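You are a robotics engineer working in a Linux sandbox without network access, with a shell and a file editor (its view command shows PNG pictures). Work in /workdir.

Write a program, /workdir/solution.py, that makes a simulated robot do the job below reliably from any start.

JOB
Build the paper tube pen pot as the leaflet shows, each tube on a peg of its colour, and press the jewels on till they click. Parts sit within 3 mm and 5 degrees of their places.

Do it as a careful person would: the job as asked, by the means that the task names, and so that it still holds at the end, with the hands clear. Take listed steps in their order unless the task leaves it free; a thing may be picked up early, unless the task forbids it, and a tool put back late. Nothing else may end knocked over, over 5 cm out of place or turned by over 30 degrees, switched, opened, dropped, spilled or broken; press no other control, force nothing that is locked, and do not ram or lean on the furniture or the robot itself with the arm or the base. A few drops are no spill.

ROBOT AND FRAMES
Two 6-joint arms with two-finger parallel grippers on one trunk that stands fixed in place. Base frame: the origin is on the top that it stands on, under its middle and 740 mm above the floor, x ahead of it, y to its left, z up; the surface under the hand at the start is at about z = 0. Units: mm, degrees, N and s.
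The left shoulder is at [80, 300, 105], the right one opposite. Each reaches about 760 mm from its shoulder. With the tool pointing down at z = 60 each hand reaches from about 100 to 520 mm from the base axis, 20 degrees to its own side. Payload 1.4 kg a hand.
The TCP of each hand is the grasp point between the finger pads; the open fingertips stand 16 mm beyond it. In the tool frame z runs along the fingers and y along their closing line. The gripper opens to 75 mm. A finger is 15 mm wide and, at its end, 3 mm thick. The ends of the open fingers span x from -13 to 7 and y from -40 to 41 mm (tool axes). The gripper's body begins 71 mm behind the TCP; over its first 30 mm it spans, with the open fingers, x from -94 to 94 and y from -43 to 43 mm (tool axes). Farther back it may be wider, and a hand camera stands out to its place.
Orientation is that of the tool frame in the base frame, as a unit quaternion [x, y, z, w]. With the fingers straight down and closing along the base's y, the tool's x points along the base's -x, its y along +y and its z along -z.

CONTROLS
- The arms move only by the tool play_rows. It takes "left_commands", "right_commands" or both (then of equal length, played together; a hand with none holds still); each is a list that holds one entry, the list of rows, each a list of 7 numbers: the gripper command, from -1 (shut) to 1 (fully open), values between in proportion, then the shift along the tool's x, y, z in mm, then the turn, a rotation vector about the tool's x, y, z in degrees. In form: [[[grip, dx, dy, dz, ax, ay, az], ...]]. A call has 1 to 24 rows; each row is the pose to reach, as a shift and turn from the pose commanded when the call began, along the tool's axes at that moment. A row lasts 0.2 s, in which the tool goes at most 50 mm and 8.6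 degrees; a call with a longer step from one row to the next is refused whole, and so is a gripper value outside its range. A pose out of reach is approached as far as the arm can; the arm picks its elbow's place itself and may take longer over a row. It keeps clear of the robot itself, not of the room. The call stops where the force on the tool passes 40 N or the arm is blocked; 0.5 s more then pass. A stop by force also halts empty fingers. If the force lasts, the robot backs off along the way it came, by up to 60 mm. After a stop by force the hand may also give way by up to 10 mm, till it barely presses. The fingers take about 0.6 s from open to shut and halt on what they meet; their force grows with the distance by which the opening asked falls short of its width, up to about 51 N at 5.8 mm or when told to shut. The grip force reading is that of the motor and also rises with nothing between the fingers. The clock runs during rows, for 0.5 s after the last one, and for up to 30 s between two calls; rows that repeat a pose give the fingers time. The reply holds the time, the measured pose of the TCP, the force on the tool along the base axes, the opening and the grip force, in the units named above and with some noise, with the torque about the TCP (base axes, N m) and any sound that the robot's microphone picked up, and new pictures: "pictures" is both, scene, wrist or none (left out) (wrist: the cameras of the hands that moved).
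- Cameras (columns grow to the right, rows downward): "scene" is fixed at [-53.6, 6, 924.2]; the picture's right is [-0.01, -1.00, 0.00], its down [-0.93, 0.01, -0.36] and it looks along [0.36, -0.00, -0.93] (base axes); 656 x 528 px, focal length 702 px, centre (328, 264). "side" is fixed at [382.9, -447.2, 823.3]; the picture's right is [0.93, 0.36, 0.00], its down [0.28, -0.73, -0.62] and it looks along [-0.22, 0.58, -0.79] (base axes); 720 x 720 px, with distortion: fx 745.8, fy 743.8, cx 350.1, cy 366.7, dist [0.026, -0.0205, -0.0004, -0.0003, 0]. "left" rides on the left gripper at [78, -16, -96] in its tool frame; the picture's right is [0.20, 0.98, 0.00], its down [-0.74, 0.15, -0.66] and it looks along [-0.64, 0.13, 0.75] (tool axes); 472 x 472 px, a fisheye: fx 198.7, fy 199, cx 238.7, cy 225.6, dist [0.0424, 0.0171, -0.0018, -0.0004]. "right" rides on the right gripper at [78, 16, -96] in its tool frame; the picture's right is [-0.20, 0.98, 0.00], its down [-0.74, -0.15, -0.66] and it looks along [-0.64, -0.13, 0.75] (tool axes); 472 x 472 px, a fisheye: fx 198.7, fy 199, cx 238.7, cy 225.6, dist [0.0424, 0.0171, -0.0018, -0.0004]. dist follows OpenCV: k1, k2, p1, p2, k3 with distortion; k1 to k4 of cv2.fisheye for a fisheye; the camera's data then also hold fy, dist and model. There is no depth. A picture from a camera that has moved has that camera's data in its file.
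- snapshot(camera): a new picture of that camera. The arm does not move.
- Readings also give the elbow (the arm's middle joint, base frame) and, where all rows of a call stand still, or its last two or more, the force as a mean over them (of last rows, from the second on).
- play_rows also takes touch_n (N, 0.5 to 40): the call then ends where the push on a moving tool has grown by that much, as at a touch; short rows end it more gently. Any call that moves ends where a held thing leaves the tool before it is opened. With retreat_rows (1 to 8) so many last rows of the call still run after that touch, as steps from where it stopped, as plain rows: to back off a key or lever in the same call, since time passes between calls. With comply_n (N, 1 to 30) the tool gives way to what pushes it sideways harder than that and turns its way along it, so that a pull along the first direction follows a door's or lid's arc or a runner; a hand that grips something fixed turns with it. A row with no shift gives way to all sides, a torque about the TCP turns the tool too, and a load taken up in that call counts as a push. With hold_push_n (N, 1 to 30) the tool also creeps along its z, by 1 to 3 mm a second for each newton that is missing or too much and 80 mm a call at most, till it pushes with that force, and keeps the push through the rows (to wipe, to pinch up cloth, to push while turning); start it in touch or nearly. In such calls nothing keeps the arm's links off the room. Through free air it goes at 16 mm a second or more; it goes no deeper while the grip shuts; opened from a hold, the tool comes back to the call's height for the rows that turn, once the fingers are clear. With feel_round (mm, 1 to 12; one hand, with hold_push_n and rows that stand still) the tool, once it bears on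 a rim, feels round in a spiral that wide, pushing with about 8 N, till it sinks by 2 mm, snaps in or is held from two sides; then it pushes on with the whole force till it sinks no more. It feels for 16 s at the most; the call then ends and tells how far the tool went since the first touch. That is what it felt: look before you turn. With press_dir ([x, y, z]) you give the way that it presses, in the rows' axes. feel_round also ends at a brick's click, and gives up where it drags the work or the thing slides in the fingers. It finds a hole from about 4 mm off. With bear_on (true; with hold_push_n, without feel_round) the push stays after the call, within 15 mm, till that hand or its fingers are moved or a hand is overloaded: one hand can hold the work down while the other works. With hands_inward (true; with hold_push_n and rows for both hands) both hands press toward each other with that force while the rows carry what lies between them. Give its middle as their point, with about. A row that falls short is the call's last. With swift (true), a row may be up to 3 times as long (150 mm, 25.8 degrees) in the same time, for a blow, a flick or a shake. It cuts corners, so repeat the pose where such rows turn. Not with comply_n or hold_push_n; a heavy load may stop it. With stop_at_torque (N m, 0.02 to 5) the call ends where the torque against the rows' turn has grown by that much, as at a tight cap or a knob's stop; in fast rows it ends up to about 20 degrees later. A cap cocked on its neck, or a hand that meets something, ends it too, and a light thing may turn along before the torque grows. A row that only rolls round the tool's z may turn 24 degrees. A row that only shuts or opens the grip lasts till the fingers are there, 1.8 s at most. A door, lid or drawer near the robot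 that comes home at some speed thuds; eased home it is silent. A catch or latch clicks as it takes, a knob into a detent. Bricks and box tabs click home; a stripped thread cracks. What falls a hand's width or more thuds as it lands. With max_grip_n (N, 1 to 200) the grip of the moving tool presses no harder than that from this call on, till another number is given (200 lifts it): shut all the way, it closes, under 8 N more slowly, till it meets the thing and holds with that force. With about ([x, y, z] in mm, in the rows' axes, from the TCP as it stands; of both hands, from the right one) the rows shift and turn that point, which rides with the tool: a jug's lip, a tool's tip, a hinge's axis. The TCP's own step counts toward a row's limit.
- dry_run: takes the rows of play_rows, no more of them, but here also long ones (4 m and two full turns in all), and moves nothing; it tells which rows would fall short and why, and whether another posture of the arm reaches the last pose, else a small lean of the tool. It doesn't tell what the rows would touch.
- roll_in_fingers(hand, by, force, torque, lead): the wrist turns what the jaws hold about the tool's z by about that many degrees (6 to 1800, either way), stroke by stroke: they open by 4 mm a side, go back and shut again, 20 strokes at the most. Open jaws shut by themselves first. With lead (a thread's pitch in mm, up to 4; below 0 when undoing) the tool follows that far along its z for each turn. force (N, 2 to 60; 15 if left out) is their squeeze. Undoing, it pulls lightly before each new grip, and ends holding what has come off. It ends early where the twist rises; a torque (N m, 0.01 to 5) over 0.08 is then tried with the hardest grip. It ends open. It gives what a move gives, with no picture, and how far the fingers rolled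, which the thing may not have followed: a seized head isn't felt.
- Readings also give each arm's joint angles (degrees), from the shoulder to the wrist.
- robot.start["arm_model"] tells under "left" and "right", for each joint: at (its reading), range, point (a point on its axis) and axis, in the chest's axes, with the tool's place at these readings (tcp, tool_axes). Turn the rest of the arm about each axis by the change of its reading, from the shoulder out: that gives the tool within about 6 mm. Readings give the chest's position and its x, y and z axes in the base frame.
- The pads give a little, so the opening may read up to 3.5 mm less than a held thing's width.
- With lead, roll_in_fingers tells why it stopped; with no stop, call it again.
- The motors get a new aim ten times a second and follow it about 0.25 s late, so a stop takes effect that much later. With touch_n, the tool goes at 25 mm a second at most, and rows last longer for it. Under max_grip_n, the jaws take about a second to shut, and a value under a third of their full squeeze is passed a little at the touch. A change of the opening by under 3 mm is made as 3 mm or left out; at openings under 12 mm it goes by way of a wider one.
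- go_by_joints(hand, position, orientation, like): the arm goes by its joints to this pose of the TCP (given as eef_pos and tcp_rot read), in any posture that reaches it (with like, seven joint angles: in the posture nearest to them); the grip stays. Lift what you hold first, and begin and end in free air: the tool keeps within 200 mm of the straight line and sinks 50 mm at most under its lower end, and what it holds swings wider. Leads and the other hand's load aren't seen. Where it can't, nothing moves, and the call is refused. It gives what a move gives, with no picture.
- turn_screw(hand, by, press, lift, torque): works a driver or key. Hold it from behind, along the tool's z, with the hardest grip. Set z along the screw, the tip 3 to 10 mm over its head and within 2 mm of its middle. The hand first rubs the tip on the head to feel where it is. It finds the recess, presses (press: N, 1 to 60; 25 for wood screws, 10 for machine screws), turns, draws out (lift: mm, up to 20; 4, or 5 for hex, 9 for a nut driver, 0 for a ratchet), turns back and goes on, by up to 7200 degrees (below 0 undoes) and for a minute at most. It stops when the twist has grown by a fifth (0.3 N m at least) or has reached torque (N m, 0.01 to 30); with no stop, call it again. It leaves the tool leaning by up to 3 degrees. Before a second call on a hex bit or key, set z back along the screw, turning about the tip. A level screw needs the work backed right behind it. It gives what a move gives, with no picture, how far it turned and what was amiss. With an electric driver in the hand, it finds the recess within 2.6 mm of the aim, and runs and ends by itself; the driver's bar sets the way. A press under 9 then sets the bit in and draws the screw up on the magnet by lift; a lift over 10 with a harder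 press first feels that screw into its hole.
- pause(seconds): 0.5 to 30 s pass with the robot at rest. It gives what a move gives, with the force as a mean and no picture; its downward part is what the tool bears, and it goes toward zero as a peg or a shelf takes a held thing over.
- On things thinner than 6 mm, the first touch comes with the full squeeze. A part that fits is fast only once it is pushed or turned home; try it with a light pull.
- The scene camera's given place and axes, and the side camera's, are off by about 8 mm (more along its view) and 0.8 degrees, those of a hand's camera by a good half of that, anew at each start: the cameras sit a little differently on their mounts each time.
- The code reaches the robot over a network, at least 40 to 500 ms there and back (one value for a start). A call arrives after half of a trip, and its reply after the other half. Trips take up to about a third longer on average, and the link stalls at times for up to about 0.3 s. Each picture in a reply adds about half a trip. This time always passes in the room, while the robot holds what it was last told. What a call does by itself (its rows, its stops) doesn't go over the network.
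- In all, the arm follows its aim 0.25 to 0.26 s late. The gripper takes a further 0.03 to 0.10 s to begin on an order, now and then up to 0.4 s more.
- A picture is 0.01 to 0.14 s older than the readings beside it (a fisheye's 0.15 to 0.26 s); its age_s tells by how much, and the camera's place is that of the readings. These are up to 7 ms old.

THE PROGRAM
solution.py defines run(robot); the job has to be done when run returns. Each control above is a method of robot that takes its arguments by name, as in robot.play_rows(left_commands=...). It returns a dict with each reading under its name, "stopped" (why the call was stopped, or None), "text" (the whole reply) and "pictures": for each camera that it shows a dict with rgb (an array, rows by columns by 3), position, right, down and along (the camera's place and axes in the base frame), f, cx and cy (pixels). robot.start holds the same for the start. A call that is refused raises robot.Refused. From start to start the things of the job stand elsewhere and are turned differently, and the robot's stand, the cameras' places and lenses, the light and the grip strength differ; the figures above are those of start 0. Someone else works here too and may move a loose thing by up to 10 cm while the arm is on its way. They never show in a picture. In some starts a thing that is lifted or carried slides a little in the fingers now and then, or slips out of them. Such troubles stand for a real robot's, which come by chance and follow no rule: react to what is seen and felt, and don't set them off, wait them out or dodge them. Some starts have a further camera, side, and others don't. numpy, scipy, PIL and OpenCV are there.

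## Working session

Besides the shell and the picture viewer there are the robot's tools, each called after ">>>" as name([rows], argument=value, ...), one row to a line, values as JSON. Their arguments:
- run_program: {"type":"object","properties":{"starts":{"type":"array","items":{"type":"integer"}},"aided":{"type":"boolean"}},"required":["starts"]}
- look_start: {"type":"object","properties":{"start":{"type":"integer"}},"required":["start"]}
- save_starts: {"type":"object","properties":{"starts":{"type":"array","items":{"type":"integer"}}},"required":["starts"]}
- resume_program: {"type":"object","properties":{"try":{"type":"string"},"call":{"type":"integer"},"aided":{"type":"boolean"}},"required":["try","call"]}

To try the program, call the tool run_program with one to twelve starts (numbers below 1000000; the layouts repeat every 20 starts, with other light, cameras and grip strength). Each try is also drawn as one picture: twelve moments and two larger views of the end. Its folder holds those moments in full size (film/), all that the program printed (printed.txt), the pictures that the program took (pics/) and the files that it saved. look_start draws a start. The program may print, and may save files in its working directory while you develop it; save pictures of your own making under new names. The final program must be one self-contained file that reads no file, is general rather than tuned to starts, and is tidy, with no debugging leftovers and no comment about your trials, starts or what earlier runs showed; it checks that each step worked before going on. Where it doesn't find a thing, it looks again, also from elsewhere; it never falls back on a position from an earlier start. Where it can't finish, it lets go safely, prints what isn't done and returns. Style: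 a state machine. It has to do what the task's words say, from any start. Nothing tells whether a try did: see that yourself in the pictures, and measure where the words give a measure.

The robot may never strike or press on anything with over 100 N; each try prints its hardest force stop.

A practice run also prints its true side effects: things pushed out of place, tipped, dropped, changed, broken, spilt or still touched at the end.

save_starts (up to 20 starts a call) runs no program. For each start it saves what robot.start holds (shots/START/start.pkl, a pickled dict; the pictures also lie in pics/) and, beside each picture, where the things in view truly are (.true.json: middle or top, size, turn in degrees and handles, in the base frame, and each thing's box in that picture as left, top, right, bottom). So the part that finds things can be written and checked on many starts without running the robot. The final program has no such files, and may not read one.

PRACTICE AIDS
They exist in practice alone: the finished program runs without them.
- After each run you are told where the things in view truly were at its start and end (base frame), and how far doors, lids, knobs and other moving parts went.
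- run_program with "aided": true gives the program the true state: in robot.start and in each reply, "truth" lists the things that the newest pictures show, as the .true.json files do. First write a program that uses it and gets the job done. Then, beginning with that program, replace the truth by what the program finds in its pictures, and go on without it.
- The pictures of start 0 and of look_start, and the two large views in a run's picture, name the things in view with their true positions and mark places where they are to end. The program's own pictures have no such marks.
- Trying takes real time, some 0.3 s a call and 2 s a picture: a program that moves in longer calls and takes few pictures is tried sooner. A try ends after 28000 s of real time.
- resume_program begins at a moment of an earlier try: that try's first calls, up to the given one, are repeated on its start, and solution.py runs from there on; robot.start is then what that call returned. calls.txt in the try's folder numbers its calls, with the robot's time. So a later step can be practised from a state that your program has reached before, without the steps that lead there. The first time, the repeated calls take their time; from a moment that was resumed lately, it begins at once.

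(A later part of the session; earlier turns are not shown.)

```bash
cd /workdir && cat p3_parts.py p4_space.py
```

```text
# ---------------------------------------------------------------- parts (own frame: origin under the middle, z up)

def hoop(radius, z, count, facing=None, eye=None):
    """Points and directions along a level circle; facing +1 or -1 keeps the half toward or away from the eye."""
    points = circle(radius, z, count)
    both = np.stack([points, np.cross(UP, points) / radius], 1)
    return both if facing is None else both[facing * points[:, :2] @ unit(eye[:2]) > 0.15 * radius]


def stretch(a, b, count):
    a, b = np.asarray(a, float), np.asarray(b, float)
    return np.stack([a + (np.arange(count)[:, None] + 0.5) / count * (b - a), np.tile(unit(b - a), (count, 1))], 1)


def flanks(radius, low, high, count, eye):
    """The two sides of an upright cylinder's outline."""
    far = length(eye[:2])
    if far < 1.3 * radius:
        return np.zeros((0, 2, 3))
    angles = np.arctan2(eye[1], eye[0]) + np.array([1, -1]) * np.arccos(radius / far)
    feet = radius * np.stack([np.cos(angles), np.sin(angles), 0 * angles], -1)
    return np.vstack([stretch(p + low * UP, p + high * UP, count) for p in feet])


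def with_radius(points, radius):
    return np.c_[points, np.full(len(points), radius)]


def post(a, b, radius, top):
    return [*a[:2], *b[:2], radius, top]


def grips(pitches, spot, depth, heading=0.0):
    """Tool poses at these pitches, the pads centred on spot and their lowest corner depth below it."""
    pitches = np.asarray(pitches, float)
    tip = np.stack([0.5 * depth * (np.tan(np.radians(pitches)) - np.tan(np.radians(41 - pitches))), 0 * pitches,
                    5.5 * np.sin(np.radians(pitches)) - depth], -1)
    axes = tool_axes(0 * pitches, pitches)
    return pose(spot) @ spun(heading) @ pose(tip - axes @ FINGERTIP, axes)


class Part:
    """A piece of the kit, and how it is handled.

    grips: tool poses that hold it; pitch: the best of their pitches, and the departure from it that costs 1;
    turns: angles about its axis that change nothing; width: between the pads; opening, squeeze: of the fingers;
    lift, drop: heights of the straight way up from its stand and down to its place;
    free: which shifts and turns a hand's picture tells where it stands;
    play, slides: how it may stir and how it may slide in the fingers; regrip: whether a slide calls for a new grip;
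    misfits: how it may miss its place.
    """

    ridge, regrip, pitch = False, False, (20.0, 25.0)
    free, play = np.array([1, 1, 0, 0, 0, 0]), np.array([0.7, 0.5, 0.7, 0.6, 1, 0.5])
    slides = nudges(x=span(9, 1.5), z=np.arange(-4.5, 13, 1.5), ry=span(24, 1.5))
    misfits = nudges(z=np.arange(-2, 30.0))

    def __init__(self, place, colour=None):
        self.pose, self.colour, self.placed = place, colour, False

    @property
    def spot(self):
        return self.pose[:3, 3]

    @property
    def tilt(self):
        return np.degrees(np.arccos(np.clip(self.pose[2, 2], -1, 1)))

    def posts(self):
        return [post(p, p, r, p[2] + r) for p, r in zip(apply(self.pose, self.balls[:, :3]), self.balls[:, 3])]


class Base(Part):
    name, ridge, free = "base", True, np.array([1, 1, 0, 0, 0, 1])

    def outline(self, eye):
        corners = circle(PEARLS * 2 ** 0.5, PEARL_Z - MAT_Z, 4, 45)
        return np.vstack([stretch(a, b, 47) for a, b in zip(corners, np.roll(corners, 1, 0))])

    def pegs(self):
        return apply(self.pose, circle(PEG_RING, BASE_Z - MAT_Z, 12, 15))

    def posts(self):
        corners = apply(self.pose, circle(30 * 2 ** 0.5, 0, 4, 45))
        stops = apply(self.pose @ spun(np.arange(0, 360, 90.0)), [[63.5, -14, 0], [63.5, 14, 0]])
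        return ([post(a, b, 31, BASE_Z) for a, b in zip(corners, np.roll(corners, 1, 0))]
                + [post(a, b, 5.5, BASE_Z - 3) for a, b in stops]
                + [post(p, p, 7, PEG_Z) for p in self.pegs()]
                + [post(*apply(self.pose, [[0, -20, 0], [0, 20, 0]]), 7, SLOT_Z)])


class Tube(Part):
    name, width, opening, squeeze, high = "tube", 2 * TUBE_R, 36.0, 12.0, TUBE_LEN
    grips = grips([14, 22, 30, 38, 46, 6], [0, 0, TUBE_LEN - 8], 8.5)
    turns, lift, drop = np.arange(0, 360, 15.0), (0, 20, 55, 102), (20, 45, 100)
    balls = np.vstack([with_radius(grid([0], [0], np.linspace(TUBE_R, TUBE_LEN - TUBE_R, 9)), TUBE_R),
                       with_radius(circle(TUBE_R - 2, 2, 8), 2)])

    def outline(self, eye):
        top = [hoop(TUBE_R, TUBE_LEN, 24), hoop(TUBE_BORE, TUBE_LEN, 20)] if eye[2] > TUBE_LEN else [
            hoop(TUBE_R, TUBE_LEN, 40, 1, eye)]
        foot = [hoop(TUBE_R, 0, 40, 1, eye)] if eye[2] > 0 else [hoop(TUBE_R, 0, 24), hoop(TUBE_BORE, 0, 20)]
        return np.vstack(top + foot + [flanks(TUBE_R, 2, TUBE_LEN - 2, 24, eye)])

    def posts(self):
        a, b = apply(self.pose, [[0, 0, 0], [0, 0, TUBE_LEN]])
        return [post(a, b, TUBE_R, max(a[2], b[2]) + TUBE_R * np.sin(np.radians(self.tilt)))]


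class Rim(Part):
    name, width, opening, squeeze, high = "rim", 26.5, 44.0, 40.0, RIM_HIGH + STUD_HIGH
    grips = np.vstack([spun(a) @ grips([14, 22, 30, 38, 6], [39.5, 0, RIM_HIGH], 14.0, h)
                       for a in (0.0, 30.0, 60.0) for h in (90.0, -90.0)])
    turns, lift, drop = np.arange(0, 360, 90.0), (0, 14, 40, 80, 128), (0, 15, 36)
    free, play = np.array([1, 1, 0.5, 0, 0, 0]), np.array([1, 0.5, 1, 3, 3, 3])
    slides = nudges(x=span(6, 2), z=span(6, 2), rx=span(20, 2.5), ry=span(15, 3))
    misfits = nudges(x=span(6, 2), y=span(6, 2), z=np.arange(0, 9, 2), rx=span(4, 4), ry=span(4, 4))
    balls = np.vstack([with_radius(circle(RIM_R - 3, RIM_HIGH - 4, 36), 6), with_radius(circle(29, 3, 24), 3)])

    def outline(self, eye):
        return np.vstack([hoop(RIM_R, RIM_HIGH, 72), hoop(RIM_HOLE, RIM_HIGH, 60)])

    def studs(self):
        return apply(self.pose, circle(STUD_RING, RIM_HIGH, 4, 45))

    def posts(self):
        ring = apply(self.pose, circle(40, RIM_HIGH, 16))
        return [post(a, b, 12.5, max(a[2], b[2])) for a, b in zip(ring, np.roll(ring, 1, 0))]


class Divider(Part):
    name, width, opening, squeeze, high = "divider", CARD_THICK, 22.0, 40.0, CARD_LEN
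    grips = grips([22, 30, 38, 46, 54, 14], [0, 0, CARD_LEN - 9], 9.0, 90.0)
    turns, lift, drop = np.array([0, 180.0]), (0, 25, 55), (0, 30, 70, 110)
    regrip, free = True, np.array([1, 0, 0, 0, 0, 1])
    misfits = nudges(y=span(6, 1.5), z=np.arange(-1, 33.0), rx=span(3, 1.5))
    balls = with_radius(grid([0], np.linspace(-22, 22, 6), np.linspace(3, CARD_LEN - 3, 12)), 3)

    def outline(self, eye):
        front, y, top = np.sign(eye[0]) * CARD_THICK / 2, CARD_HALF, CARD_LEN
        sides = [stretch([x, s * y, 4], [x, s * y, top - 4], 30)
                 for s in (1, -1) for x in [-front if s * eye[1] > y else front]]
        ends = [stretch([x, 4 - y, z], [x, y - 4, z], 16) for x, z in ((-front, top), (front, 0))]
        near = np.sign(eye[1]) * y
        corners = [stretch([-0.6, near, z], [0.6, near, z], count) for z, count in ((top, 12), (CARD_CORNER, 8))
                   if abs(eye[1]) > 3 * abs(eye[0])]
        return np.vstack(sides + ends + corners)

    def posts(self):
        if self.tilt > 20:
            return super().posts()
        ends = apply(self.pose, grid([0], [-CARD_HALF + 1, CARD_HALF - 1], [CARD_LEN]))
        return [post(*ends, 2, ends[:, 2].max())]


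class Jewel(Part):
    """leaning, narrow: the grips and the opening that get it out of a tight place."""

    name, width, opening, squeeze, high = "jewel", 2 * JEWEL_R, 29.0, 45.0, JEWEL_HIGH
    leaning = np.vstack([pose([0, -a / 10, 7 + abs(a) / 5], turn([a, 0, 0])) @ grips([14, 22, 30, 38, 46], [0, 0, 0], 5.0)
                         for a in (0, 7, -7, 12, -12)])
    narrow = 25.5
    grips = grips([14, 22, 30, 38, 6], [0, 0, 7], 5.0)
    turns, lift, drop = np.arange(0, 360, 15.0), (0, 14, 40, 80, 130), (0, 14, 30)
    regrip, pitch, misfits = True, (13.0, 9.0), nudges(z=span(2, 1))
    balls = np.vstack([[0, 0, 8, 8.5], with_radius(circle(JEWEL_R - 3, 3, 8), 3)])

    def outline(self, eye):
        return np.vstack([hoop(JEWEL_R, 0, 36, 1, eye), flanks(JEWEL_R, 0, JEWEL_COLLAR, 4, eye),
                          hoop(JEWEL_R - 0.7, JEWEL_COLLAR, 30, 1, eye), hoop(JEWEL_TABLE, JEWEL_HIGH, 20, -1, eye)])

    def posts(self):
        middle = apply(self.pose, [0, 0, 8])
        return [post(middle, middle, JEWEL_R + 0.5, middle[2] + 8)]


# ---------------------------------------------------------------- free space

def finger_at(z):
    return np.interp(z, FINGER[:, 0], FINGER[:, 1]), np.interp(z, FINGER[:, 0], FINGER[:, 2])


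def hand_balls(opening, camera):
    """The hand as balls (x, y, z, radius) in the tool's frame: finely, and in a few big ones."""
    fine = []
    for z in (16, 11, 6, 1, -4, -10, -16, -23, -30, -38, -46, -54, -64):
        back, thick = finger_at(z)
        xs = np.linspace(back, FINGER_FRONT, int((FINGER_FRONT - back) / (5.0 if z > -12 else 9.0)) + 2)
        faces = [s * (opening / 2 + t) for s in (1, -1) for t in (0, thick)]
        fine.append(grid(xs, faces, [z], [np.clip(-z / 12, 0, 3)]))
    fine.append(grid(np.linspace(-85, -1, 8), np.linspace(-34, 34, 7), [-75], [10]))
    wide = max(43.0, opening / 2 + 28) - 14
    big = np.array([[-43, 0, -100, 42], [-43, 0, -135, 40], [*camera + [5, 0, -3], 25]]
                   + [[*k * camera + (1 - k) * np.array([-12, 0, -125]), 12] for k in (0.2, 0.4, 0.6, 0.8)])
    coarse = [grid([-78, -8], [-wide, 0, wide], [-62], [22]), grid([-6], [-opening / 2, opening / 2], [0], [18])]
    return np.vstack(fine + [big]), np.vstack(coarse + [big])


def link_balls(links):
    """An arm as balls, from its links' points: foot and upper arm (8), then forearm and wrist."""
    foot, shoulder, elbow, end, wrist, knuckle = np.moveaxis(links, -2, 0)
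    balls = [(foot, 46)] + [(shoulder + k * (elbow - shoulder), r)
                            for k, r in zip(np.linspace(0, 1, 7), (46, 40, 38, 38, 38, 46, 52))]
    balls += [(elbow + k * (end - elbow), 48) for k in np.linspace(0.2, 1, 5)] + [(wrist, 45), (knuckle, 42)]
    return np.stack([np.concatenate([p, np.full(p.shape[:-1] + (1,), r)], -1) for p, r in balls], -2)


def carried(tools, balls):
    places = apply(tools, balls[:, :3])
    return np.concatenate([places, np.broadcast_to(balls[:, 3:], places.shape[:-1] + (1,))], -1)


def between(a, b):
    """The least gap between two sets of balls, for each of a stack of them."""
    a, b = a[..., :, None, :], b[..., None, :, :]
    return (length(a[..., :3] - b[..., :3]) - a[..., 3] - b[..., 3]).min((-1, -2))


def post_gaps(points, posts):
    """The distance to the nearest post. A post stands on a stretch: (u, v, u, v, radius, top)."""
    points = points.astype(np.float32)
    out = np.full(points.shape[:-1], 99.0, np.float32)
    for u0, v0, u1, v1, radius, top in np.float32(posts):
        near = ((points[..., 2] < top + 70) & (np.abs(points[..., 0] - (u0 + u1) / 2) < abs(u1 - u0) / 2 + radius + 70)
                & (np.abs(points[..., 1] - (v0 + v1) / 2) < abs(v1 - v0) / 2 + radius + 70))
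        u, v, z = (points[near] - np.float32([u0, v0, top])).T
        k = np.clip((u * (u1 - u0) + v * (v1 - v0)) / ((u1 - u0) ** 2 + (v1 - v0) ** 2 + 1e-6), 0, 1)
        aside = np.hypot(u - k * (u1 - u0), v - k * (v1 - v0)) - radius
        out[near] = np.minimum(out[near], np.hypot(np.maximum(aside, 0), np.maximum(z, 0))
                               + np.minimum(np.maximum(aside, z), 0))
    return out


class Space:
    """What one arm has to keep clear of, with what it holds."""

    def __init__(self, arm, other, posts, opening, load=None):
        self.arm, self.posts = arm, posts
        self.fine, self.coarse = hand_balls(opening, arm.mount[:3, 3])
        self.load = np.zeros((0, 4)) if load is None else load
        self.trunk = inverse(arm.mat)[:2, 3]
        self.sideways = max(ELBOW_ROOM, abs(arm.foot[1]) + 95)
        self.other = np.vstack([link_balls(other.posture(other.tool[None])[2][0]),
                                carried(other.tool, hand_balls(other.opening, other.mount[:3, 3])[1])])

    def clearance(self, tools):
        """The least gap in mm for each tool pose, less a margin to the robot itself; and the joints' room."""
        room, _, links = self.arm.posture(tools)
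        out = np.full(len(tools), -99.0)
        fit = room > -10
        if fit.any():
            tools, links = tools[fit], link_balls(links[fit])
            hand = carried(tools, np.vstack([self.coarse, self.load[::3]]))
            balls = np.concatenate([carried(tools, np.vstack([self.fine, self.load])), links[:, 4:]], 1)
            slope = np.radians(LEAFLET_SLOPE)
            leaflet = (LEAFLET_U - balls[..., 0]) * np.sin(slope) + balls[..., 2] * np.cos(slope)
            things = np.minimum.reduce([post_gaps(balls[..., :3], self.posts), leaflet, WALL_U - balls[..., 0],
                                        balls[..., 2] - MAT_Z + 3, self.sideways - np.abs(balls[..., 1])])
            whole = np.concatenate([hand, links[:, 3:]], 1)
            trunk = post_gaps(whole[..., :3], [[*self.trunk, *self.trunk, r, top] for r, top in ((52, 115), (24, 900))])
            body = np.minimum.reduce([between(hand, links[:, :8]), between(whole, self.other) - 12,
                                      (trunk - whole[..., 3]).min(1) - 6])
            out[fit] = np.minimum((things - balls[..., 3]).min(1), body - 6)
        return out, room

    def cost(self, tools, margin):
        """How ill each pose suits the arm and its camera; infinite if it is out of reach or nearer than margin."""
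        gaps, room = self.clearance(tools)
        roll = self.arm.posture(tools)[1]
        eyes = tools @ self.arm.mount
        rays = unit(grid(np.linspace(-1.2, 1.2, 7), [-1.6, -1.0, -0.6, -0.3], [1]))
        floor = eyes[:, None, :3, 3] + GridMarks.hits(eyes[:, :3, 3], eyes[:, :3, :3], rays)
        blind = np.maximum(0.4 - on_open_mat(floor, 10).mean(1), 0)
        cost = (np.clip(1 - (gaps - margin) / 10, 0, 1) ** 2 * 3 + np.clip(1 - room / 12, 0, 1) ** 2 * 3
                + (roll / 90) ** 2 + 8 * blind)
        return np.where((gaps >= margin) & (room > 2.5), cost, np.inf)

    def _polar(self, tool):
        d = tool[:3, 3] - self.arm.foot * [1, 1, 0]
        swing = self.arm.ahead + wrap(np.degrees(np.arctan2(d[1], d[0])) - self.arm.ahead)
        own = Rotation.from_matrix(turn(-swing * UP) @ tool[:3, :3] @ DOWN)
        return np.r_[swing, np.hypot(d[0], d[1]), d[2], own.as_euler("ZYX", degrees=True)]

    def tools_at(self, polar):
        """Tool poses from (swing, reach, height, heading off the swing, minus pitch, lean)."""
        swing = spun(polar[:, 0])
        own = pose(polar[:, [1, 1, 2]] * [1, 0, 1], Rotation.from_euler("ZYX", polar[:, 3:], degrees=True).as_matrix() @ DOWN)
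        return shifted(swing @ own, self.arm.foot * [1, 1, 0])

    def _leg(self, a, b, step):
        size = np.abs(b - a) * [np.radians(max(a[1], b[1])), 1, 1, 2.2, 2.2, 2.2]
        count = int(max(length(size[:3]), length(size[3:])) / step) + 1
        return self.tools_at(a + np.arange(1, count + 1)[:, None] / count * (b - a))

    def route(self, goal, margin=8.0):
        """Tool poses that lead clear of everything from where the tool is to goal."""
        start, end = self._polar(self.arm.tool), self._polar(goal)
        gaps, rooms = self.clearance(np.array([self.arm.tool, goal]))
        if rooms[1] < 0:
            raise Trouble("that place is out of reach")
        tight, cramped = np.minimum(gaps - 1, margin), min(rooms.min() - 0.5, 2)
        ways = [[start, end]]
        for rise, pitch in grid([0, 15, 30, 50, 75, 105], [0, 12, 24]):
            top = max(start[2], end[2]) + rise
            ways.append([start] + [np.r_[c[:2], top, c[3], c[4] - pitch, c[5]] for c in (start, end)] + [end])
        chance = np.random.default_rng(0)
        for spread in np.linspace(0.4, 1.6, 300):
            jolts = chance.normal(size=(3, 6)) * [8, 35, 35, 20, 10, 0] * spread + [0, 0, 25, 0, -8, 0]
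            ways.append([start, start + jolts[0] * 0.6, (start + end) / 2 + jolts[1], end + jolts[2] * 0.6, end])
        for way in ways:
            for i, (a, b) in enumerate(zip(way[:-1], way[1:])):
                tools = self._leg(a, b, 9.0)
                need = np.full(len(tools), margin)
                for k, leg in ((0, 0), (1, len(way) - 2)):
                    if i == leg:
                        off = length(tools[:, :3, 3] - (self.arm.tool, goal)[k][:3, 3])
                        need = np.minimum(need, tight[k] + 0.4 * np.maximum(off - 30, 0))
                gaps, rooms = self.clearance(tools)
                if (gaps < need).any() or rooms.min() < cramped:
                    break
            else:
                legs = [self._leg(a, b, 30.0) for a, b in zip(way[:-1], way[1:]) if np.abs(a - b).max() > 0.1]
                return [t for leg in legs for t in (*leg, leg[-1])]
        raise Trouble("there is no free way")
```

```bash
cd /workdir && cat p5_see.py p6_job.py
```

```text
# ---------------------------------------------------------------- finding the parts

def redness(c):
    return np.clip((c[..., 0] - np.maximum(c[..., 1], 0.85 * c[..., 2]) * 1.45) / (0.25 * c[..., 0] + 8), 0, 1) * np.clip(
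        (c[..., 2] + 4) / (c[..., 1] + 4) * 4 - 2.4, 0, 1)


def goldness(c):
    return np.clip((np.minimum(c[..., 0] * 1.2, c[..., 1]) - c[..., 2] * 1.55) / (0.2 * c[..., 1] + 6), 0, 1)


def purpleness(c):
    return np.clip((np.minimum(c[..., 0], c[..., 2] / 1.25) - c[..., 1] * 1.02) / (0.1 * c[..., 1] + 6), 0, 1)


def colour_name(samples):
    gold, purple = goldness(samples).mean(), purpleness(samples).mean()
    return "black" if max(gold, purple) < 0.25 else "gold" if gold > purple else "purple"


def hidden(view, points, posts=()):
    """Which points lie out of the picture, behind the camera's own hand or behind a post."""
    out = ~view.shows(view.project(points))
    way = points - view.eye
    far = length(way)[:, None]
    if view.tool is not None:
        reach = np.minimum(np.arange(70.0, 175.0, 2.5), far - 1.5)
        x, y, z = np.moveaxis(apply(inverse(view.tool), view.eye + reach[..., None] * (way / far)[:, None]), -1, 0)
        back, thick = finger_at(z)
        across = np.abs(y) - view.opening / 2
        out |= ((z < 17) & (x > back - 1) & (x < FINGER_FRONT + 1)
                & (((across > 0) & (across < thick + 1.5)) | ((z < -52) & (np.abs(y) < 70)))).any(1)
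    if len(posts):
        reach = np.minimum(np.arange(3.0, 200.0, 2.5), far)
        out |= (post_gaps(points[:, None] - reach[..., None] * (way / far)[:, None], posts) < 0.4).any(1)
    return out


def contour(part, place, view, posts):
    """The part's outline that the view shows: own points, and their normals in the picture."""
    lines = part.outline(apply(inverse(place), view.eye))
    lines = lines[~hidden(view, apply(place, lines[:, 0]), posts)]
    here, on = (view.project(apply(place, lines[:, 0] + k * lines[:, 1])) for k in (0, 0.1))
    return lines[:, 0], unit(on - here)[:, ::-1] * [1, -1]


def crispness(part, view, pixels, normals, wide=1.0):
    """How clearly the picture shows an edge (or a light ridge) across these pixels, from 0 to 1."""
    if part.ridge:
        a, b, mid = (sample(view.logs, pixels + s * normals).mean(-1) for s in (2.5, -2.5, 0))
        return np.clip((mid - np.maximum(a, b)) / 0.6, 0, 1)
    a, b, c, d = (sample(view.logs, pixels + s * wide * n) for n in (normals, normals[:, ::-1] * [1, -1]) for s in (1, -1))
    return np.clip((length(a - b) - 0.7 * length(c - d)) / 0.3, 0, 1)


def rate(part, view, posts=()):
    """How well the part's outline, within a pixel or two, lies on the picture."""
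    return fit(part, [view], np.array([0.7, 0.7, 0.7, 0, 0, 0]), posts=posts)[1]


def fit(part, views, spread, pivot=None, search=None, posts=()):
    """Lay the part's outline on the pictures; returns its pose and how well it lies, from 0 to 1.

    It may shift and turn by about spread (mm, degrees) along the axes of pivot; search lists such nudges to begin from.
    """
    pivot = part.pose if pivot is None else pivot
    own = inverse(pivot) @ part.pose

    def placed(x):
        return pivot @ nudged(np.eye(4), x) @ own

    x = np.zeros(6)
    if search is not None:
        rating, count = 0.0, 0
        for view in views:
            points, normals = contour(part, part.pose, view, posts)
            if len(points):
                rating += crispness(part, view, view.project(apply(placed(search), points)), normals, 1.3).sum(1)
                count += len(points)
        x = search[np.argmax(rating / max(count, 1) - 0.03 * length(search / (np.abs(search).max(0) + 1e-6)))]
    first, spread = x, np.maximum(spread, 1e-3)
    steps = np.arange(-4, 4.1, 0.5)
    for width in (2.0, 1.5, 1.0, 0.8, 0.8):
        info, pull, shown = np.diag(spread ** -2.0), (first - x) / spread ** 2, []
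        tries = placed(x + np.vstack([np.zeros(6), np.eye(6) * 0.01]))
        for view in views:
            points, normals = contour(part, tries[0], view, posts)
            if not len(points):
                continue
            pixels = view.project(apply(tries, points))
            slopes = ((pixels[1:] - pixels[0]) * normals).sum(-1).T / 0.01
            profile = sample(view.smooth, pixels[0][:, None] + steps[:, None] * normals[:, None])
            if part.ridge:
                signal = np.maximum(profile.mean(-1) - np.median(profile.mean(-1), 1)[:, None], 0)[:, 1:-1]
            else:
                signal = length(profile[:, 2:] - profile[:, :-2])
            peaks = (signal[:, 1:-1] >= signal[:, 2:]) & (signal[:, 1:-1] > signal[:, :-2])
            merit = peaks * np.sqrt(signal[:, 1:-1]) * np.exp(-(steps[2:-2] / width) ** 2 / 4)
            k, rows = merit.argmax(1) + 1, np.arange(len(points))
            before, peak, after = (signal[rows, k + i] for i in (-1, 0, 1))
            miss = steps[k + 1] + 0.25 * (after - before) / np.maximum(2 * peak - before - after, 1e-3)
            strength = np.clip(peak / (0.15 * profile.mean((1, 2)) + 6) - 0.25, 0, 1) * (merit.max(1) > 0)
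            weight = strength / (1 + (miss / (0.7 * width)) ** 2) ** 2 * (1.0 if view.sure else 0.1)
            info, pull = info + slopes.T * weight @ slopes, pull + slopes.T @ (weight * miss)
            shown.append(crispness(part, view, pixels[0], normals))
        if not shown:
            return part.pose, 0.0
        x = x + np.linalg.solve(info, pull)
    shown = np.concatenate(shown)
    return placed(x), shown.sum() / max(len(shown), 20)


class Hold:
    """How a part sits in the fingers, and how crisp each point of its outline looked there."""

    USUAL = np.array([4, 4, 5, 10, 10, 10.0])

    def __init__(self, part, view, posts):
        self.part, self.pose = part, inverse(view.tool) @ part.pose
        self.points, self.normals = contour(part, part.pose, view, ())
        points = apply(part.pose, self.points)
        self.crisp = np.where(hidden(view, points, posts), 0.7, crispness(part, view, view.project(points), self.normals, 1.3))

    def slide(self, view, posts):
        """The part's pose that explains the picture best, and by how much it beats the known one."""
        part, pads = self.part, view.tool @ PADS
        places = pads @ nudged(np.eye(4), part.slides) @ inverse(PADS) @ self.pose
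        seen = ~hidden(view, apply(view.tool @ self.pose, self.points), posts)
        pixels, normals, crisp = view.project(apply(places, self.points[seen])), self.normals[seen], self.crisp[seen]
        telling = np.minimum((pixels * normals).sum(-1).std(0), 3)
        size = length(part.slides / self.USUAL)
        rating = np.minimum(crispness(part, view, pixels, normals, 1.3), crisp) @ telling / max(telling @ crisp, 30) - size / 20
        return places[rating.argmax()], rating.max() - rating[size < 0.45].max()


class Level:
    """Pictures laid on a level plane over the mat, a mm to the pixel."""

    CORNER = np.array([MAT_U[0] - 20, MAT_V[0] - 20])
    SIZE = (int(LEAFLET_U - CORNER[0]), int(-2 * CORNER[1]))

    def __init__(self, views, z):
        self.z = z
        points = grid(*(c + np.arange(0, n + 3, 4) for c, n in zip(self.CORNER, self.SIZE)), [z])
        shape = (len(np.arange(0, self.SIZE[0] + 3, 4)), -1)
        fine = np.stack(np.meshgrid(*(np.arange(n) / 4 for n in self.SIZE), indexing="ij")[::-1], -1)
        self.images, self.weights = [], []
        for view in views:
            pixels = sample(np.float32(view.project(points).reshape(*shape, 2)), fine)
            steep = (view.eye[2] - z) / length(points - view.eye)
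            sharp = np.clip(view.focal[0] * steep / length(points - view.eye) - 0.3, 0, 1)
            self.images.append(sample(view.smooth, pixels))
            self.weights.append(sample(np.float32(sharp.reshape(shape)), fine) * view.shows(pixels)
                                * (sample(view.hand_mask(), pixels) == 0))

    @staticmethod
    def round(image, radius, count):
        """The image shifted to each of count points on a circle."""
        return np.array([cv2.warpAffine(image, np.float32([[1, 0, -v], [0, 1, -u]]), image.shape[1::-1],
                                        borderMode=cv2.BORDER_REPLICATE) for u, v, _ in circle(radius, 0, count)])

    def peaks(self, ratings, least, apart, weights=None):
        """The places where the pictures' mean rating peaks, the best first."""
        weights = np.array(self.weights if weights is None else weights)
        rating = np.float32((np.array(ratings) * weights).sum(0) / (weights.sum(0) + 0.1))
        found = []
        while rating.max() > least and len(found) < 30:
            at = np.unravel_index(rating.argmax(), rating.shape)
            found.append((np.r_[self.CORNER + at, self.z], rating.max()))
            cv2.circle(rating, (int(at[1]), int(at[0])), apart, 0, -1)
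        return found


def spot_tubes(views, top=MAT_Z + TUBE_LEN):
    """Where upright tubes may be: light rings round dark bores."""
    level, ratings = Level(views, top), []
    for image in level.images:
        light = np.log(image.max(2) + 8)
        rise = level.round(light, (TUBE_R + TUBE_BORE) / 2, 16) - level.round(light, TUBE_BORE - 2.5, 16)
        ratings.append(np.maximum(np.sort(np.clip(rise / 0.4, -1, 1), 0)[1:10].mean(0), 0))
    return level.peaks(ratings, 0.2, 16)


def spot_rims(views, top=MAT_Z + RIM_HIGH):
    """Where the rim may be: an even ring that stands out from what lies in and round it."""
    level, ratings, weights = Level(views, top), [], []
    for image, weight in zip(level.images, level.weights):
        logs, seen = np.log(cv2.GaussianBlur(image, (0, 0), 1) + 12), level.round(weight, 40, 16)
        edges = [length(level.round(logs, r + 2, 16) - level.round(logs, r - 2, 16)) for r in (RIM_HOLE, RIM_R + 2.5)]
        plate = level.round(np.float32(~is_mat_blue(image)), 34, 16) * level.round(np.float32(~is_mat_blue(image)), 47, 16)
        ratings.append((np.clip(np.minimum(*edges) / 0.3, 0, 1) * plate * seen).sum(0) / (seen.sum(0) + 1e-3))
        weights.append(seen.mean(0) * ((seen > 0).mean(0) > 0.5))
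    return level.peaks(ratings, 0.45, 40, weights)


def spot_jewels(views, foot=MAT_Z):
    """Where jewels may be: small red spots with no red round them."""
    level, ratings = Level(views, foot + 12), []
    for image in level.images:
        red = cv2.GaussianBlur(np.float32(redness(image)), (0, 0), 3)
        ratings.append(red - np.sort(level.round(red, 17, 12), 0)[-3])
    return level.peaks(ratings, 0.15, 15)


def spot_dividers(views):
    """Where the upright divider may be: gold at every height, also above the tubes."""
    levels = [Level(views, MAT_Z + CARD_LEN - k) for k in (6, 20, 45, 70)]
    gold = np.array([[goldness(image) for image in level.images] for level in levels]).min(0)
    weights = np.array([level.weights for level in levels]).min(0) > 0
    return levels[0].peaks([cv2.GaussianBlur(np.float32(g), (0, 0), 2) for g in gold], 0.3, 30, weights)


def refit(part, views, reach, posts=()):
    """Fit a part that stands on its own, within reach of where it is thought to be; returns how well it lies."""
    shifts = span(reach, max(1.0, reach / 8))
    search = np.unique(nudges(x=shifts, y=shifts, rz=span(4, 2)) * part.free, axis=0)
    part.pose, quality = fit(part, views, 2 * part.free, search=search, posts=posts)
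    return quality


def seen_colour(views, points, normals, posts=()):
    """The colour of a surface, from the pictures that face it."""
    samples = [view.colours(points[~hidden(view, points, posts) & ((unit(view.eye - points) * normals).sum(1) > 0.3)])
               for view in views]
    samples = np.vstack(samples)
    return colour_name(samples) if len(samples) > 5 else None


def tube_colour(tube, views, posts=()):
    sides = circle(1, 0, 16)
    points = np.vstack([circle((TUBE_R + TUBE_BORE) / 2, TUBE_LEN, 16)] + [TUBE_R * sides + z * UP for z in (84, 76)])
    normals = np.vstack([np.tile(UP, (16, 1)), sides, sides])
    return seen_colour(views, apply(tube.pose, points), normals @ tube.pose[:3, :3].T, posts)


def find_base(views):
    """The base with its pegs' colours, its slot along its own y; None if it isn't seen."""
    base = Base(pose([0, 0, MAT_Z]))
    quality = refit(base, views, 6)
    cap = np.vstack([circle(2, 0, 6), circle(4.5, -3, 12)]) + (PEG_Z - BASE_Z) * UP
    normals = unit(np.vstack([np.tile(UP, (6, 1)), circle(1, 0.5, 12)]))
    base.peg_colours = [seen_colour(views, peg + cap, normals) for peg in base.pegs()]
    if base.peg_colours[0] == base.peg_colours[-1] == "gold":
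        base.pose, base.peg_colours = base.pose @ spun(90.0), base.peg_colours[3:] + base.peg_colours[:3]
    return base if quality > 0.08 and all(base.peg_colours.count(c) == 4 for c in COLOURS) else None


def find_tubes(views, posts):
    """The tubes that stand beside the base, the clearest first; posts() tells what may hide them."""
    for spot, _ in spot_tubes(views):
        tube = Tube(pose(spot - TUBE_LEN * UP))
        if np.abs(spot[:2]).max() > BASE_HALF and refit(tube, views, 2, posts()) > 0.66:
            tube.colour = tube_colour(tube, views, posts())
            if tube.colour:
                yield tube


def find_rims(views, posts):
    for spot, _ in spot_rims(views):
        rim = Rim(pose(spot - RIM_HIGH * UP))
        if np.abs(spot[:2]).max() > BASE_HALF + 30 and refit(rim, views, 4, posts()) > 0.55:
            turn_to_studs(rim, views)
            yield rim


def find_dividers(views, posts):
    for spot, _ in spot_dividers(views):
        card = Divider(pose([*spot[:2], MAT_Z]))
        tries = []
        for angle in np.arange(0, 180, 15.0):
            card.pose = pose([*spot[:2], MAT_Z]) @ spun(angle)
            tries.append(fit(card, views, np.array([2, 2, 0, 0, 0, 3]), search=nudges(x=span(12, 2), y=span(26, 2)),
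                             posts=posts()))
        card.pose, quality = max(tries, key=lambda t: t[1])
        if quality > 0.55:
            yield card


def find_jewels(views, posts):
    for spot, _ in spot_jewels(views):
        jewel = Jewel(pose([*spot[:2], MAT_Z]))
        if refit(jewel, views, 4, posts()) > 0.4:
            yield jewel


def turn_to_studs(rim, views, most=45.0, free=(0, 1, 2, 3), posts=()):
    """Turn the rim's pose about its axis so that its free studs lie on those in the pictures, if these show any."""
    angles = span(most, 0.25)
    studs = circle(STUD_RING, RIM_HIGH + 2, 4, 45)[list(free)]
    patch = np.vstack([[0, 0, 0], circle(1.2, 0, 6), circle(2.4, 0, 8)])
    rating, count = np.zeros(len(angles)), np.zeros(len(angles))
    for view in views:
        places = apply(rim.pose @ spun(angles), studs)
        seen = ~hidden(view, places.reshape(-1, 3), posts).reshape(places.shape[:2])
        on, by = (view.colours(places[:, :, None] + k @ rim.pose[:3, :3].T) for k in (patch, circle(7, -2, 8)))
        yellow = [np.log((c[..., 0] + c[..., 1] + 20) / (2 * c[..., 2] + 20)) for c in (on, by)]
        rating += (np.clip(yellow[0].mean(-1) - np.median(yellow[1], -1), -0.2, 1) * seen).sum(1)
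        count += seen.sum(1)
    rating /= np.maximum(count, 1) + 0.5
    near = np.abs(angles - angles[rating.argmax()]) < 6
    weight = np.maximum(rating - 0.5 * rating.max(), 0) * near + 1e-9
    if rating.max() > 0.12:
        rim.pose = rim.pose @ spun(angles @ weight / weight.sum())
    return rating.max()


# ---------------------------------------------------------------- the job

class Cell:
    """The two arms and what is known of the kit."""

    def __init__(self, robot):
        self.robot, self.arms, self.fixed = robot, [], {}
        self.base, self.parts, self.fixtures = None, [], []
        self.chance = np.random.default_rng(0)

    def other(self, arm):
        return self.arms[arm is self.arms[0]]

    def some(self, kind):
        return [part for part in self.parts if isinstance(part, kind)]

    def posts(self, skip=()):
        if self.base is None:
            return [post([u, -200], [u, 200], 60, MAT_Z + CARD_LEN) for u in (-10, 100)]
        return self.fixtures + [p for part in [self.base] + self.parts if part not in skip for p in part.posts()]

    def space(self, arm, opening=None, skip=(), load=None):
        return Space(arm, self.other(arm), self.posts(skip), arm.opening if opening is None else opening, load)

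    def snapshot(self, camera):
        return View(self.robot.snapshot(camera=camera)["pictures"][camera])

    def overview(self):
        """New pictures of those fixed cameras that are near enough to tell the parts."""
        views = []
        for camera, place in self.fixed.items():
            if length(place[:3, 3]) < 1450:
                view = self.snapshot(camera).at(place)
                found = GridMarks(view).best(view.eye[None], view.pose[None, :3, :3], least=0.4)
                views.append(view if found is None else view.at(found[0]))
        return views

    def travel(self, arm, goal, space=None, margin=8.0, **options):
        why = arm.go((space or self.space(arm)).route(goal, margin), slack=15.0, **options)
        if why:
            raise Trouble(f"the {arm.name} arm was stopped on its way: {why}")

    def visit(self, arm, tools, costs, margin, **options):
        """Go to the best of these poses that a free way leads to; returns whether there was one."""
        space = self.space(arm)
        for k in np.argsort(costs)[:16:3]:
            if np.isfinite(costs[k]):
                try:
                    route = space.route(tools[k], margin)
                except Trouble:
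                    continue
                why = arm.go(route, slack=25.0, **options)
                if why:
                    raise Trouble(f"the {arm.name} arm was stopped on its way: {why}")
                return True
        return False

    def peer(self, arm, spot, margin=12.0, shun=(), **options):
        """Take the hand's camera over spot, on another side than in the views to shun; returns whether it got there."""
        picks = grid([0, -40, 40], [0, -40, 40], np.arange(0, 360, 20), [12, 22, 34])
        tools = pose(np.c_[picks[:, :2] + spot[:2], np.full(len(picks), 200)], tool_axes(picks[:, 2], picks[:, 3]))
        costs = self.space(arm).cost(tools, margin + 5) + length(picks[:, :2]) / 40 + picks[:, 3] / 30
        for view in shun:
            costs += 8 * np.exp(-(length((tools @ arm.mount)[:, :2, 3] - view.eye[:2]) / 90) ** 2)
        return self.visit(arm, tools, costs, margin, **options)

    def park(self, arm):
        """Take the arm as far from the work as it can go."""
        space = self.space(arm)
        picks = grid(arm.ahead + arm.side * np.arange(-120, 46, 15), [210, 250, 290], [215, 260], [0], [-20, -32], [0])
        tools = space.tools_at(picks)
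        costs = space.cost(tools, 15.0) / 10 - length(tools[:, :2, 3] - [30, 0]) / 50 + picks[:, 1] / 60
        if not (costs[length(tools[:, :3, 3] - arm.tool[:3, 3]) < 30] < costs.min() + 0.3).any():
            self.visit(arm, tools, costs, 12.0, look=False)

    def look_over(self, arm, vary=0.0):
        """Look over the arm's half of the mat; returns the pictures."""
        spots = np.array([[140, 140], [0, 170], [20, 30], [150, 20]]) * [1, arm.side] + self.chance.uniform(-vary, vary, (4, 2))
        return [arm.picture() for spot in spots if self.peer(arm, spot, 20.0, opening=75)]

    def calibrate(self, arm, vary):
        views = self.look_over(arm, vary)
        if not views or not arm.calibrate(views):
            raise Trouble(f"the {arm.name} camera doesn't see its fingers")
        for view in views:
            arm.see(view)
        return [arm.see(view) for view in views]
```

```bash
cd /workdir && sed -n 1,300p p7_states.py
```

```text
class Plan:
    """Which arm takes a part how, where the part goes, and how it sits in the fingers.

    A tight plan only gets the part out of a narrow place and sets it down where there is room.
    """

    def __init__(self, cost, arm, part, grip, tight=False):
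        self.cost, self.arm, self.part, self.grip, self.tight = cost, arm, part, grip, tight
        self.opening = part.narrow if tight else part.opening
        self.home, self.seat, self.turn = part.pose, None, 0.0
        self.hold = self.held = None
        self.slid, self.tries = False, 0

    def over(self, height):
        """The tool's pose this far up the way out from the grip."""
        tool = self.part.pose @ self.grip
        return shifted(tool, height * (way_out(tool) if self.tight else UP))


def way_out(tools):
    """The steepest way up along the pads' faces."""
    return unit(UP - tools[..., 2:3, 1] * tools[..., :3, 1])


def line_cost(space, tools, heights, margin=2.5):
    """The cost of going the way out from each tool pose."""
    flat = tools.reshape(-1, 4, 4)
    total = np.zeros(len(flat))
    for height in sorted(heights, reverse=True):
        live = np.isfinite(total)
        if live.any():
            cost = space.cost(shifted(flat[live], height * way_out(flat[live])), 8.0 if height == max(heights) else margin)
            total[live] = np.maximum(total[live], cost)
    return total.reshape(tools.shape[:-2])


def sight_cost(space, tools, spots):
    """A cost for tool poses from which something stands before these spots."""
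    spots, eyes = spots[..., None, :], (tools @ space.arm.mount)[..., None, :3, 3]
    sight = spots + np.linspace(0.1, 0.6, 11)[:, None] * (eyes - spots)
    return np.clip(2 - post_gaps(sight, space.posts).min(-1) / 4, 0, 3)


class Handling(Cell):
    """The moves and looks that the states are made of."""

    def __init__(self, robot):
        super().__init__(robot)
        self.plan, self.filled, self.shunned = None, {}, []

    def steps_left(self):
        """The leaflet's steps that aren't done: each its kind of part, the colour and the free seats."""
        steps = [(Tube, c, [i for i in range(12) if self.base.peg_colours[i] == c]) for c in COLOURS]
        steps += [(Rim, None, [0]), (Divider, None, [0]), (Jewel, None, range(4))]
        steps = [(kind, colour, [i for i in seats if (kind, i) not in self.filled]) for kind, colour, seats in steps]
        return [step for step in steps if step[2]]

    def free_seats(self):
        return self.steps_left()[0][2]

    def seat_pose(self, kind, seat):
        if kind is Tube:
            return pose(self.base.pegs()[seat])
        if kind is Jewel:
            return pose(self.filled[Rim, 0].studs()[seat])
        return shifted(self.base.pose, (BASE_Z - MAT_Z + (kind is Rim) * (TUBE_LEN - RIM_COLLAR)) * UP)

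    def target(self):
        """Where the held part is to go: to its seat, or with none, back to where it stood."""
        plan = self.plan
        return (plan.home if plan.seat is None else self.seat_pose(type(plan.part), plan.seat)) @ spun(plan.turn)

    def height(self):
        return self.plan.part.spot[2] - self.target()[2, 3]

    def tool_for(self, height, aside=0.0):
        """The tool's pose that holds the part at this height over its target, and this far outside it."""
        target = self.target()
        outward = unit((target[:3, 3] - self.base.spot) * [1, 1, 0])
        return shifted(target, height * UP + aside * outward) @ inverse(self.plan.held)

    def identify(self, views):
        """Bring the list of loose parts up to date with these pictures."""
        self.parts = [part for part in self.parts if part.placed or (
            not isinstance(part, Divider) and refit(part, views, 2, self.posts([part])) > 0.66)]
        for kind, find, count in ((Tube, find_tubes, 12), (Divider, find_dividers, 1), (Rim, find_rims, 1),
                                  (Jewel, find_jewels, 4)):
            for part in find(views, self.posts) if len(self.some(kind)) < count else ():
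                if len(self.some(kind)) < count and all(length((part.spot - p.spot)[:2]) > 15 for p in self.some(kind)):
                    self.parts.append(part)

    # -- planning

    def dislike(self, tools):
        """A cost for tool poses like those with which this step has failed."""
        eyes = apply(tools, [[80, 0, -100]])[..., 0, :]
        return sum(3 * np.exp(-(length(eyes - apply(t, [80, 0, -100])) / 45) ** 2) for t in self.shunned)

    def put_costs(self, arm, parts, seats, ways):
        """For each seat, the cost of setting a part down on it with each of these tool poses (the part's frame)."""
        kind = type(parts[0])
        space = self.space(arm, kind.width + 13, parts + self.some(Rim) * (kind is Jewel))
        places = np.array([self.seat_pose(kind, seat) for seat in seats]).reshape(-1, *[1] * (ways.ndim - 2), 4, 4)
        tools = places @ ways
        costs = line_cost(space, tools, kind.drop) + self.dislike(tools)
        return costs + sight_cost(space, tools, places[..., :3, 3]) if kind is Jewel else costs

    def take_costs(self, arm, part, ways, opening, margin=2.5):
        """The cost of taking a part with each of these tool poses (the part's frame)."""
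        space, tools = self.space(arm, opening, [part]), part.pose @ ways
        costs = line_cost(space, tools, part.lift, margin) + self.dislike(tools)
        return costs + sight_cost(space, tools, part.spot + 6 * UP) if isinstance(part, Jewel) else costs

    def weigh(self, arm, parts, seats):
        """The best way for this arm to bring one of the parts to one of the seats."""
        kind = type(parts[0])
        ways = spun(kind.turns)[:, None] @ kind.grips
        bias = np.abs(np.degrees(np.arccos(-kind.grips[:, 2, 2])) - kind.pitch[0]) / kind.pitch[1]
        takes = np.array([self.take_costs(arm, part, ways, kind.opening) for part in parts])
        total = takes.min((0, 1)) + self.put_costs(arm, parts, seats, ways).min((0, 1)) + bias
        g = total.argmin()
        p, t = np.unravel_index(takes[..., g].argmin(), takes.shape[:2])
        return Plan(total[g], arm, parts[p], ways[t, g])

    def weigh_tight(self, arm, jewel):
        """The way with the most room for this arm to get a jewel out of a narrow place."""
        ways = (spun(np.arange(0, 360, 7.5))[:, None] @ Jewel.leaning).reshape(-1, 4, 4)
        for margin in (3.5, 2.0, 0.7, -1.0):
            costs = self.take_costs(arm, jewel, ways, Jewel.narrow, margin) + 4 * ways[:, 2, 2] - 2 * margin
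            if np.isfinite(costs.min()):
                break
        return Plan(costs.min(), arm, jewel, ways[costs.argmin()], tight=True)

    def roomy_spots(self, part):
        """Poses on the mat with room all round."""
        spots = grid(np.arange(30, 190, 30), span(180, 30), [MAT_Z])
        room = np.minimum(post_gaps(spots, self.posts([part])), length(spots[:, :2]) - 85)
        return pose(spots[room >= min(40, np.sort(room)[-6])])

    # -- looking

    def resight(self, part, views):
        """Make sure that a loose part still stands where it stood, and refine its place."""
        posts = self.posts([part])
        if min(refit(part, views, 4, posts), rate(part, views[-1], posts)) < 0.45:
            raise Trouble(f"the {part.name} isn't where it was")
        if isinstance(part, Rim):
            turn_to_studs(part, views, 10)

    def holds(self):
        plan = self.plan
        return plan.arm.grip < 0 and abs(plan.arm.opening + 1 - plan.part.width) < min(3.5, plan.part.width / 2)

    def watch(self, view, clear=True):
        """Find how the part sits in the fingers now; only clear of the pot does a picture tell a slide for sure."""
        plan = self.plan
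        part, posts = plan.part, self.posts([plan.part])
        if not self.holds():
            raise Trouble(f"the {part.name} left the fingers")
        part.pose = view.tool @ plan.hold.pose
        other, gain = plan.hold.slide(view, posts)
        slid = gain > 0.06 and (clear or isinstance(part, Rim))
        if gain > 0.16 and not slid:
            raise Trouble(f"the {part.name} seems to have slid in the fingers")
        part.pose = other if slid else part.pose
        found = fit(part, [view], part.play * (1 + slid), view.tool @ PADS, posts=posts)[0]
        if length(apply(found, part.balls[:, :3]) - apply(part.pose, part.balls[:, :3])).max() > 0.5:
            part.pose = found
        if isinstance(part, Rim):
            turn_to_studs(part, [view], 15)
        if slid:
            plan.hold, plan.slid = Hold(part, view, posts), True
        plan.held = inverse(view.tool) @ part.pose

    def follow_base(self, view):
        """The base has a little play between its stops; one picture corrects its place only in part."""
        base = self.base
        found = fit(base, [view], 0.5 * base.free, posts=self.posts([base]))[0]
        base.pose = nudged(base.pose, 0.3 * gap(base.pose, found))

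    def follow_rim(self, view):
        """Find the rim on the pot, and by its bare studs how it is turned."""
        plan, rim = self.plan, self.filled[Rim, 0]
        rim.pose = shifted(rim.pose, (self.seat_pose(Rim, 0)[2, 3] - rim.spot[2]) * UP)
        if refit(rim, [view], 3, [p for part in self.some(Divider) + self.some(Jewel) for p in part.posts()]) < 0.4:
            raise Trouble("the rim isn't seen on the pot")
        bare = [i for i in self.free_seats() if i != plan.seat or self.height() > 13]
        if bare:
            turn_to_studs(rim, [view], 10, bare, [p for part in self.filled.values() if part is not rim for p in part.posts()])

    def look(self, view):
        self.watch(view, clear=False)
        if isinstance(self.plan.part, Jewel) and self.plan.seat is not None:
            self.follow_rim(view)

    def find_placed(self, views):
        """Fit the part that was let go; returns how well its outline lies and whether it is in its place."""
        part = self.plan.part
        part.pose = self.target()
        part.pose, quality = fit(part, views, np.array([0.7, 0.7, 3, 0.5, 0.5, 0.5]), search=part.misfits,
                                 posts=self.posts([part]))
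        if isinstance(part, Rim):
            turn_to_studs(part, views, 15)
        miss = gap(self.target(), part.pose)
        return quality, isinstance(part, Jewel) or (length(miss[:2]) < 2.6 and miss[2] < 3 and length(miss[3:]) < 3.5)

    # -- moving

    def settle(self, arm, goal, within=0.8, **options):
        """Move to goal(view), looking anew after each move, till the tool is there."""
        target = goal(None)
        for _ in range(5):
            why = arm.go([target], **options)
            if why:
                raise Trouble(f"the {arm.name} hand was stopped: {why}")
            target = goal(arm.see())
            miss = gap(arm.tool, target)
            if length(miss[:3] * [1, 1, 0.6]) < within and length(miss[3:]) < 0.8:
                break

    def bring(self, height, aside=0.0):
        """Carry the part through free air to this height over its target."""
        plan = self.plan
        load = np.c_[apply(plan.held, plan.part.balls[:, :3]), plan.part.balls[:, 3]]
        self.travel(plan.arm, self.tool_for(height, aside), self.space(plan.arm, None, [plan.part], load))
        view = plan.arm.see()
        self.watch(view)
        return view

    def hover(self, height, aside=0.0, within=0.8, offset=(0, 0, 0)):
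        def goal(view):
            if view:
                self.look(view)
            return shifted(self.tool_for(height, aside), offset)

        self.settle(self.plan.arm, goal, within, speed=15, touch_n=8)

    def sink(self, height, touch=6.0, speed=4.0, offset=(0, 0, 0)):
        """Lower the part to this height over its target; returns the height at which it has stopped."""
        arm = self.plan.arm
        arm.go([shifted(self.tool_for(height), offset)], speed=speed, touch_n=touch)
        self.look(arm.see())
        return self.height()

    def press(self, arm):
        """Press straight down, harder by steps till a click is heard, and ease off."""
        give, pressed = arm.chain.give(arm.read), 0
        while not arm.clicked and pressed < 42 and arm.reading("contact_force")[2] < 29:
            step = 6 if pressed else 12
            if arm.play([nudged(arm.read, step * give)], speed=3, rest=3, look=False, slack=30):
                pressed = 0
                break
            pressed += step
        arm.play([nudged(arm.read, -pressed * give)], speed=5, slack=30)
        self.look(arm.see())

    def let_go(self):
        plan = self.plan
        plan.arm.play([], opening=plan.part.width + 13, rest=3, look=False)
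        plan.hold = plan.held = None
        plan.arm.go([shifted(plan.arm.tool, 20 * UP), shifted(plan.arm.tool, 45 * UP)], speed=12)

    @staticmethod
    def rise(arm):
        """Take the hand up, clear of the parts if its reach allows."""
        tools = shifted(arm.tool, np.arange(10.0, 150, 10)[:, None] * way_out(arm.tool))
        reach = np.cumprod(arm.posture(tools)[0] > 1).astype(bool) & (tools[:, 2, 3] < 260)
        if reach.any():
            arm.go(tools[reach][-1:], speed=20)


class Job(Handling):
    """The state machine: each state is a method that returns the next one, or raises Trouble."""

    PATIENCE = 9

    def __init__(self, robot):
        super().__init__(robot)
        self.failures, self.trouble = 0, None

    def work(self, state):
        while state:
            try:
                state = state()
            except (Trouble, self.robot.Refused, np.linalg.LinAlgError) as trouble:
                self.failures += 1
                if self.failures <= self.PATIENCE:
                    self.trouble, state = trouble, self.recover
                else:
                    state = {1: self.give_up, 2: self.finish}.get(self.failures - self.PATIENCE, self.report)

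    def begin(self):
        """Find the mat with the fixed cameras."""
        found = {c: find_mat(self.snapshot(c)) for c in ("scene", "side") if c in self.robot.start["pictures"]}
        found = {camera: poses for camera, poses in found.items() if poses}
        if not found:
            raise Trouble("the mat isn't seen")
        mats = [mat for mat, _ in found.values()]
```

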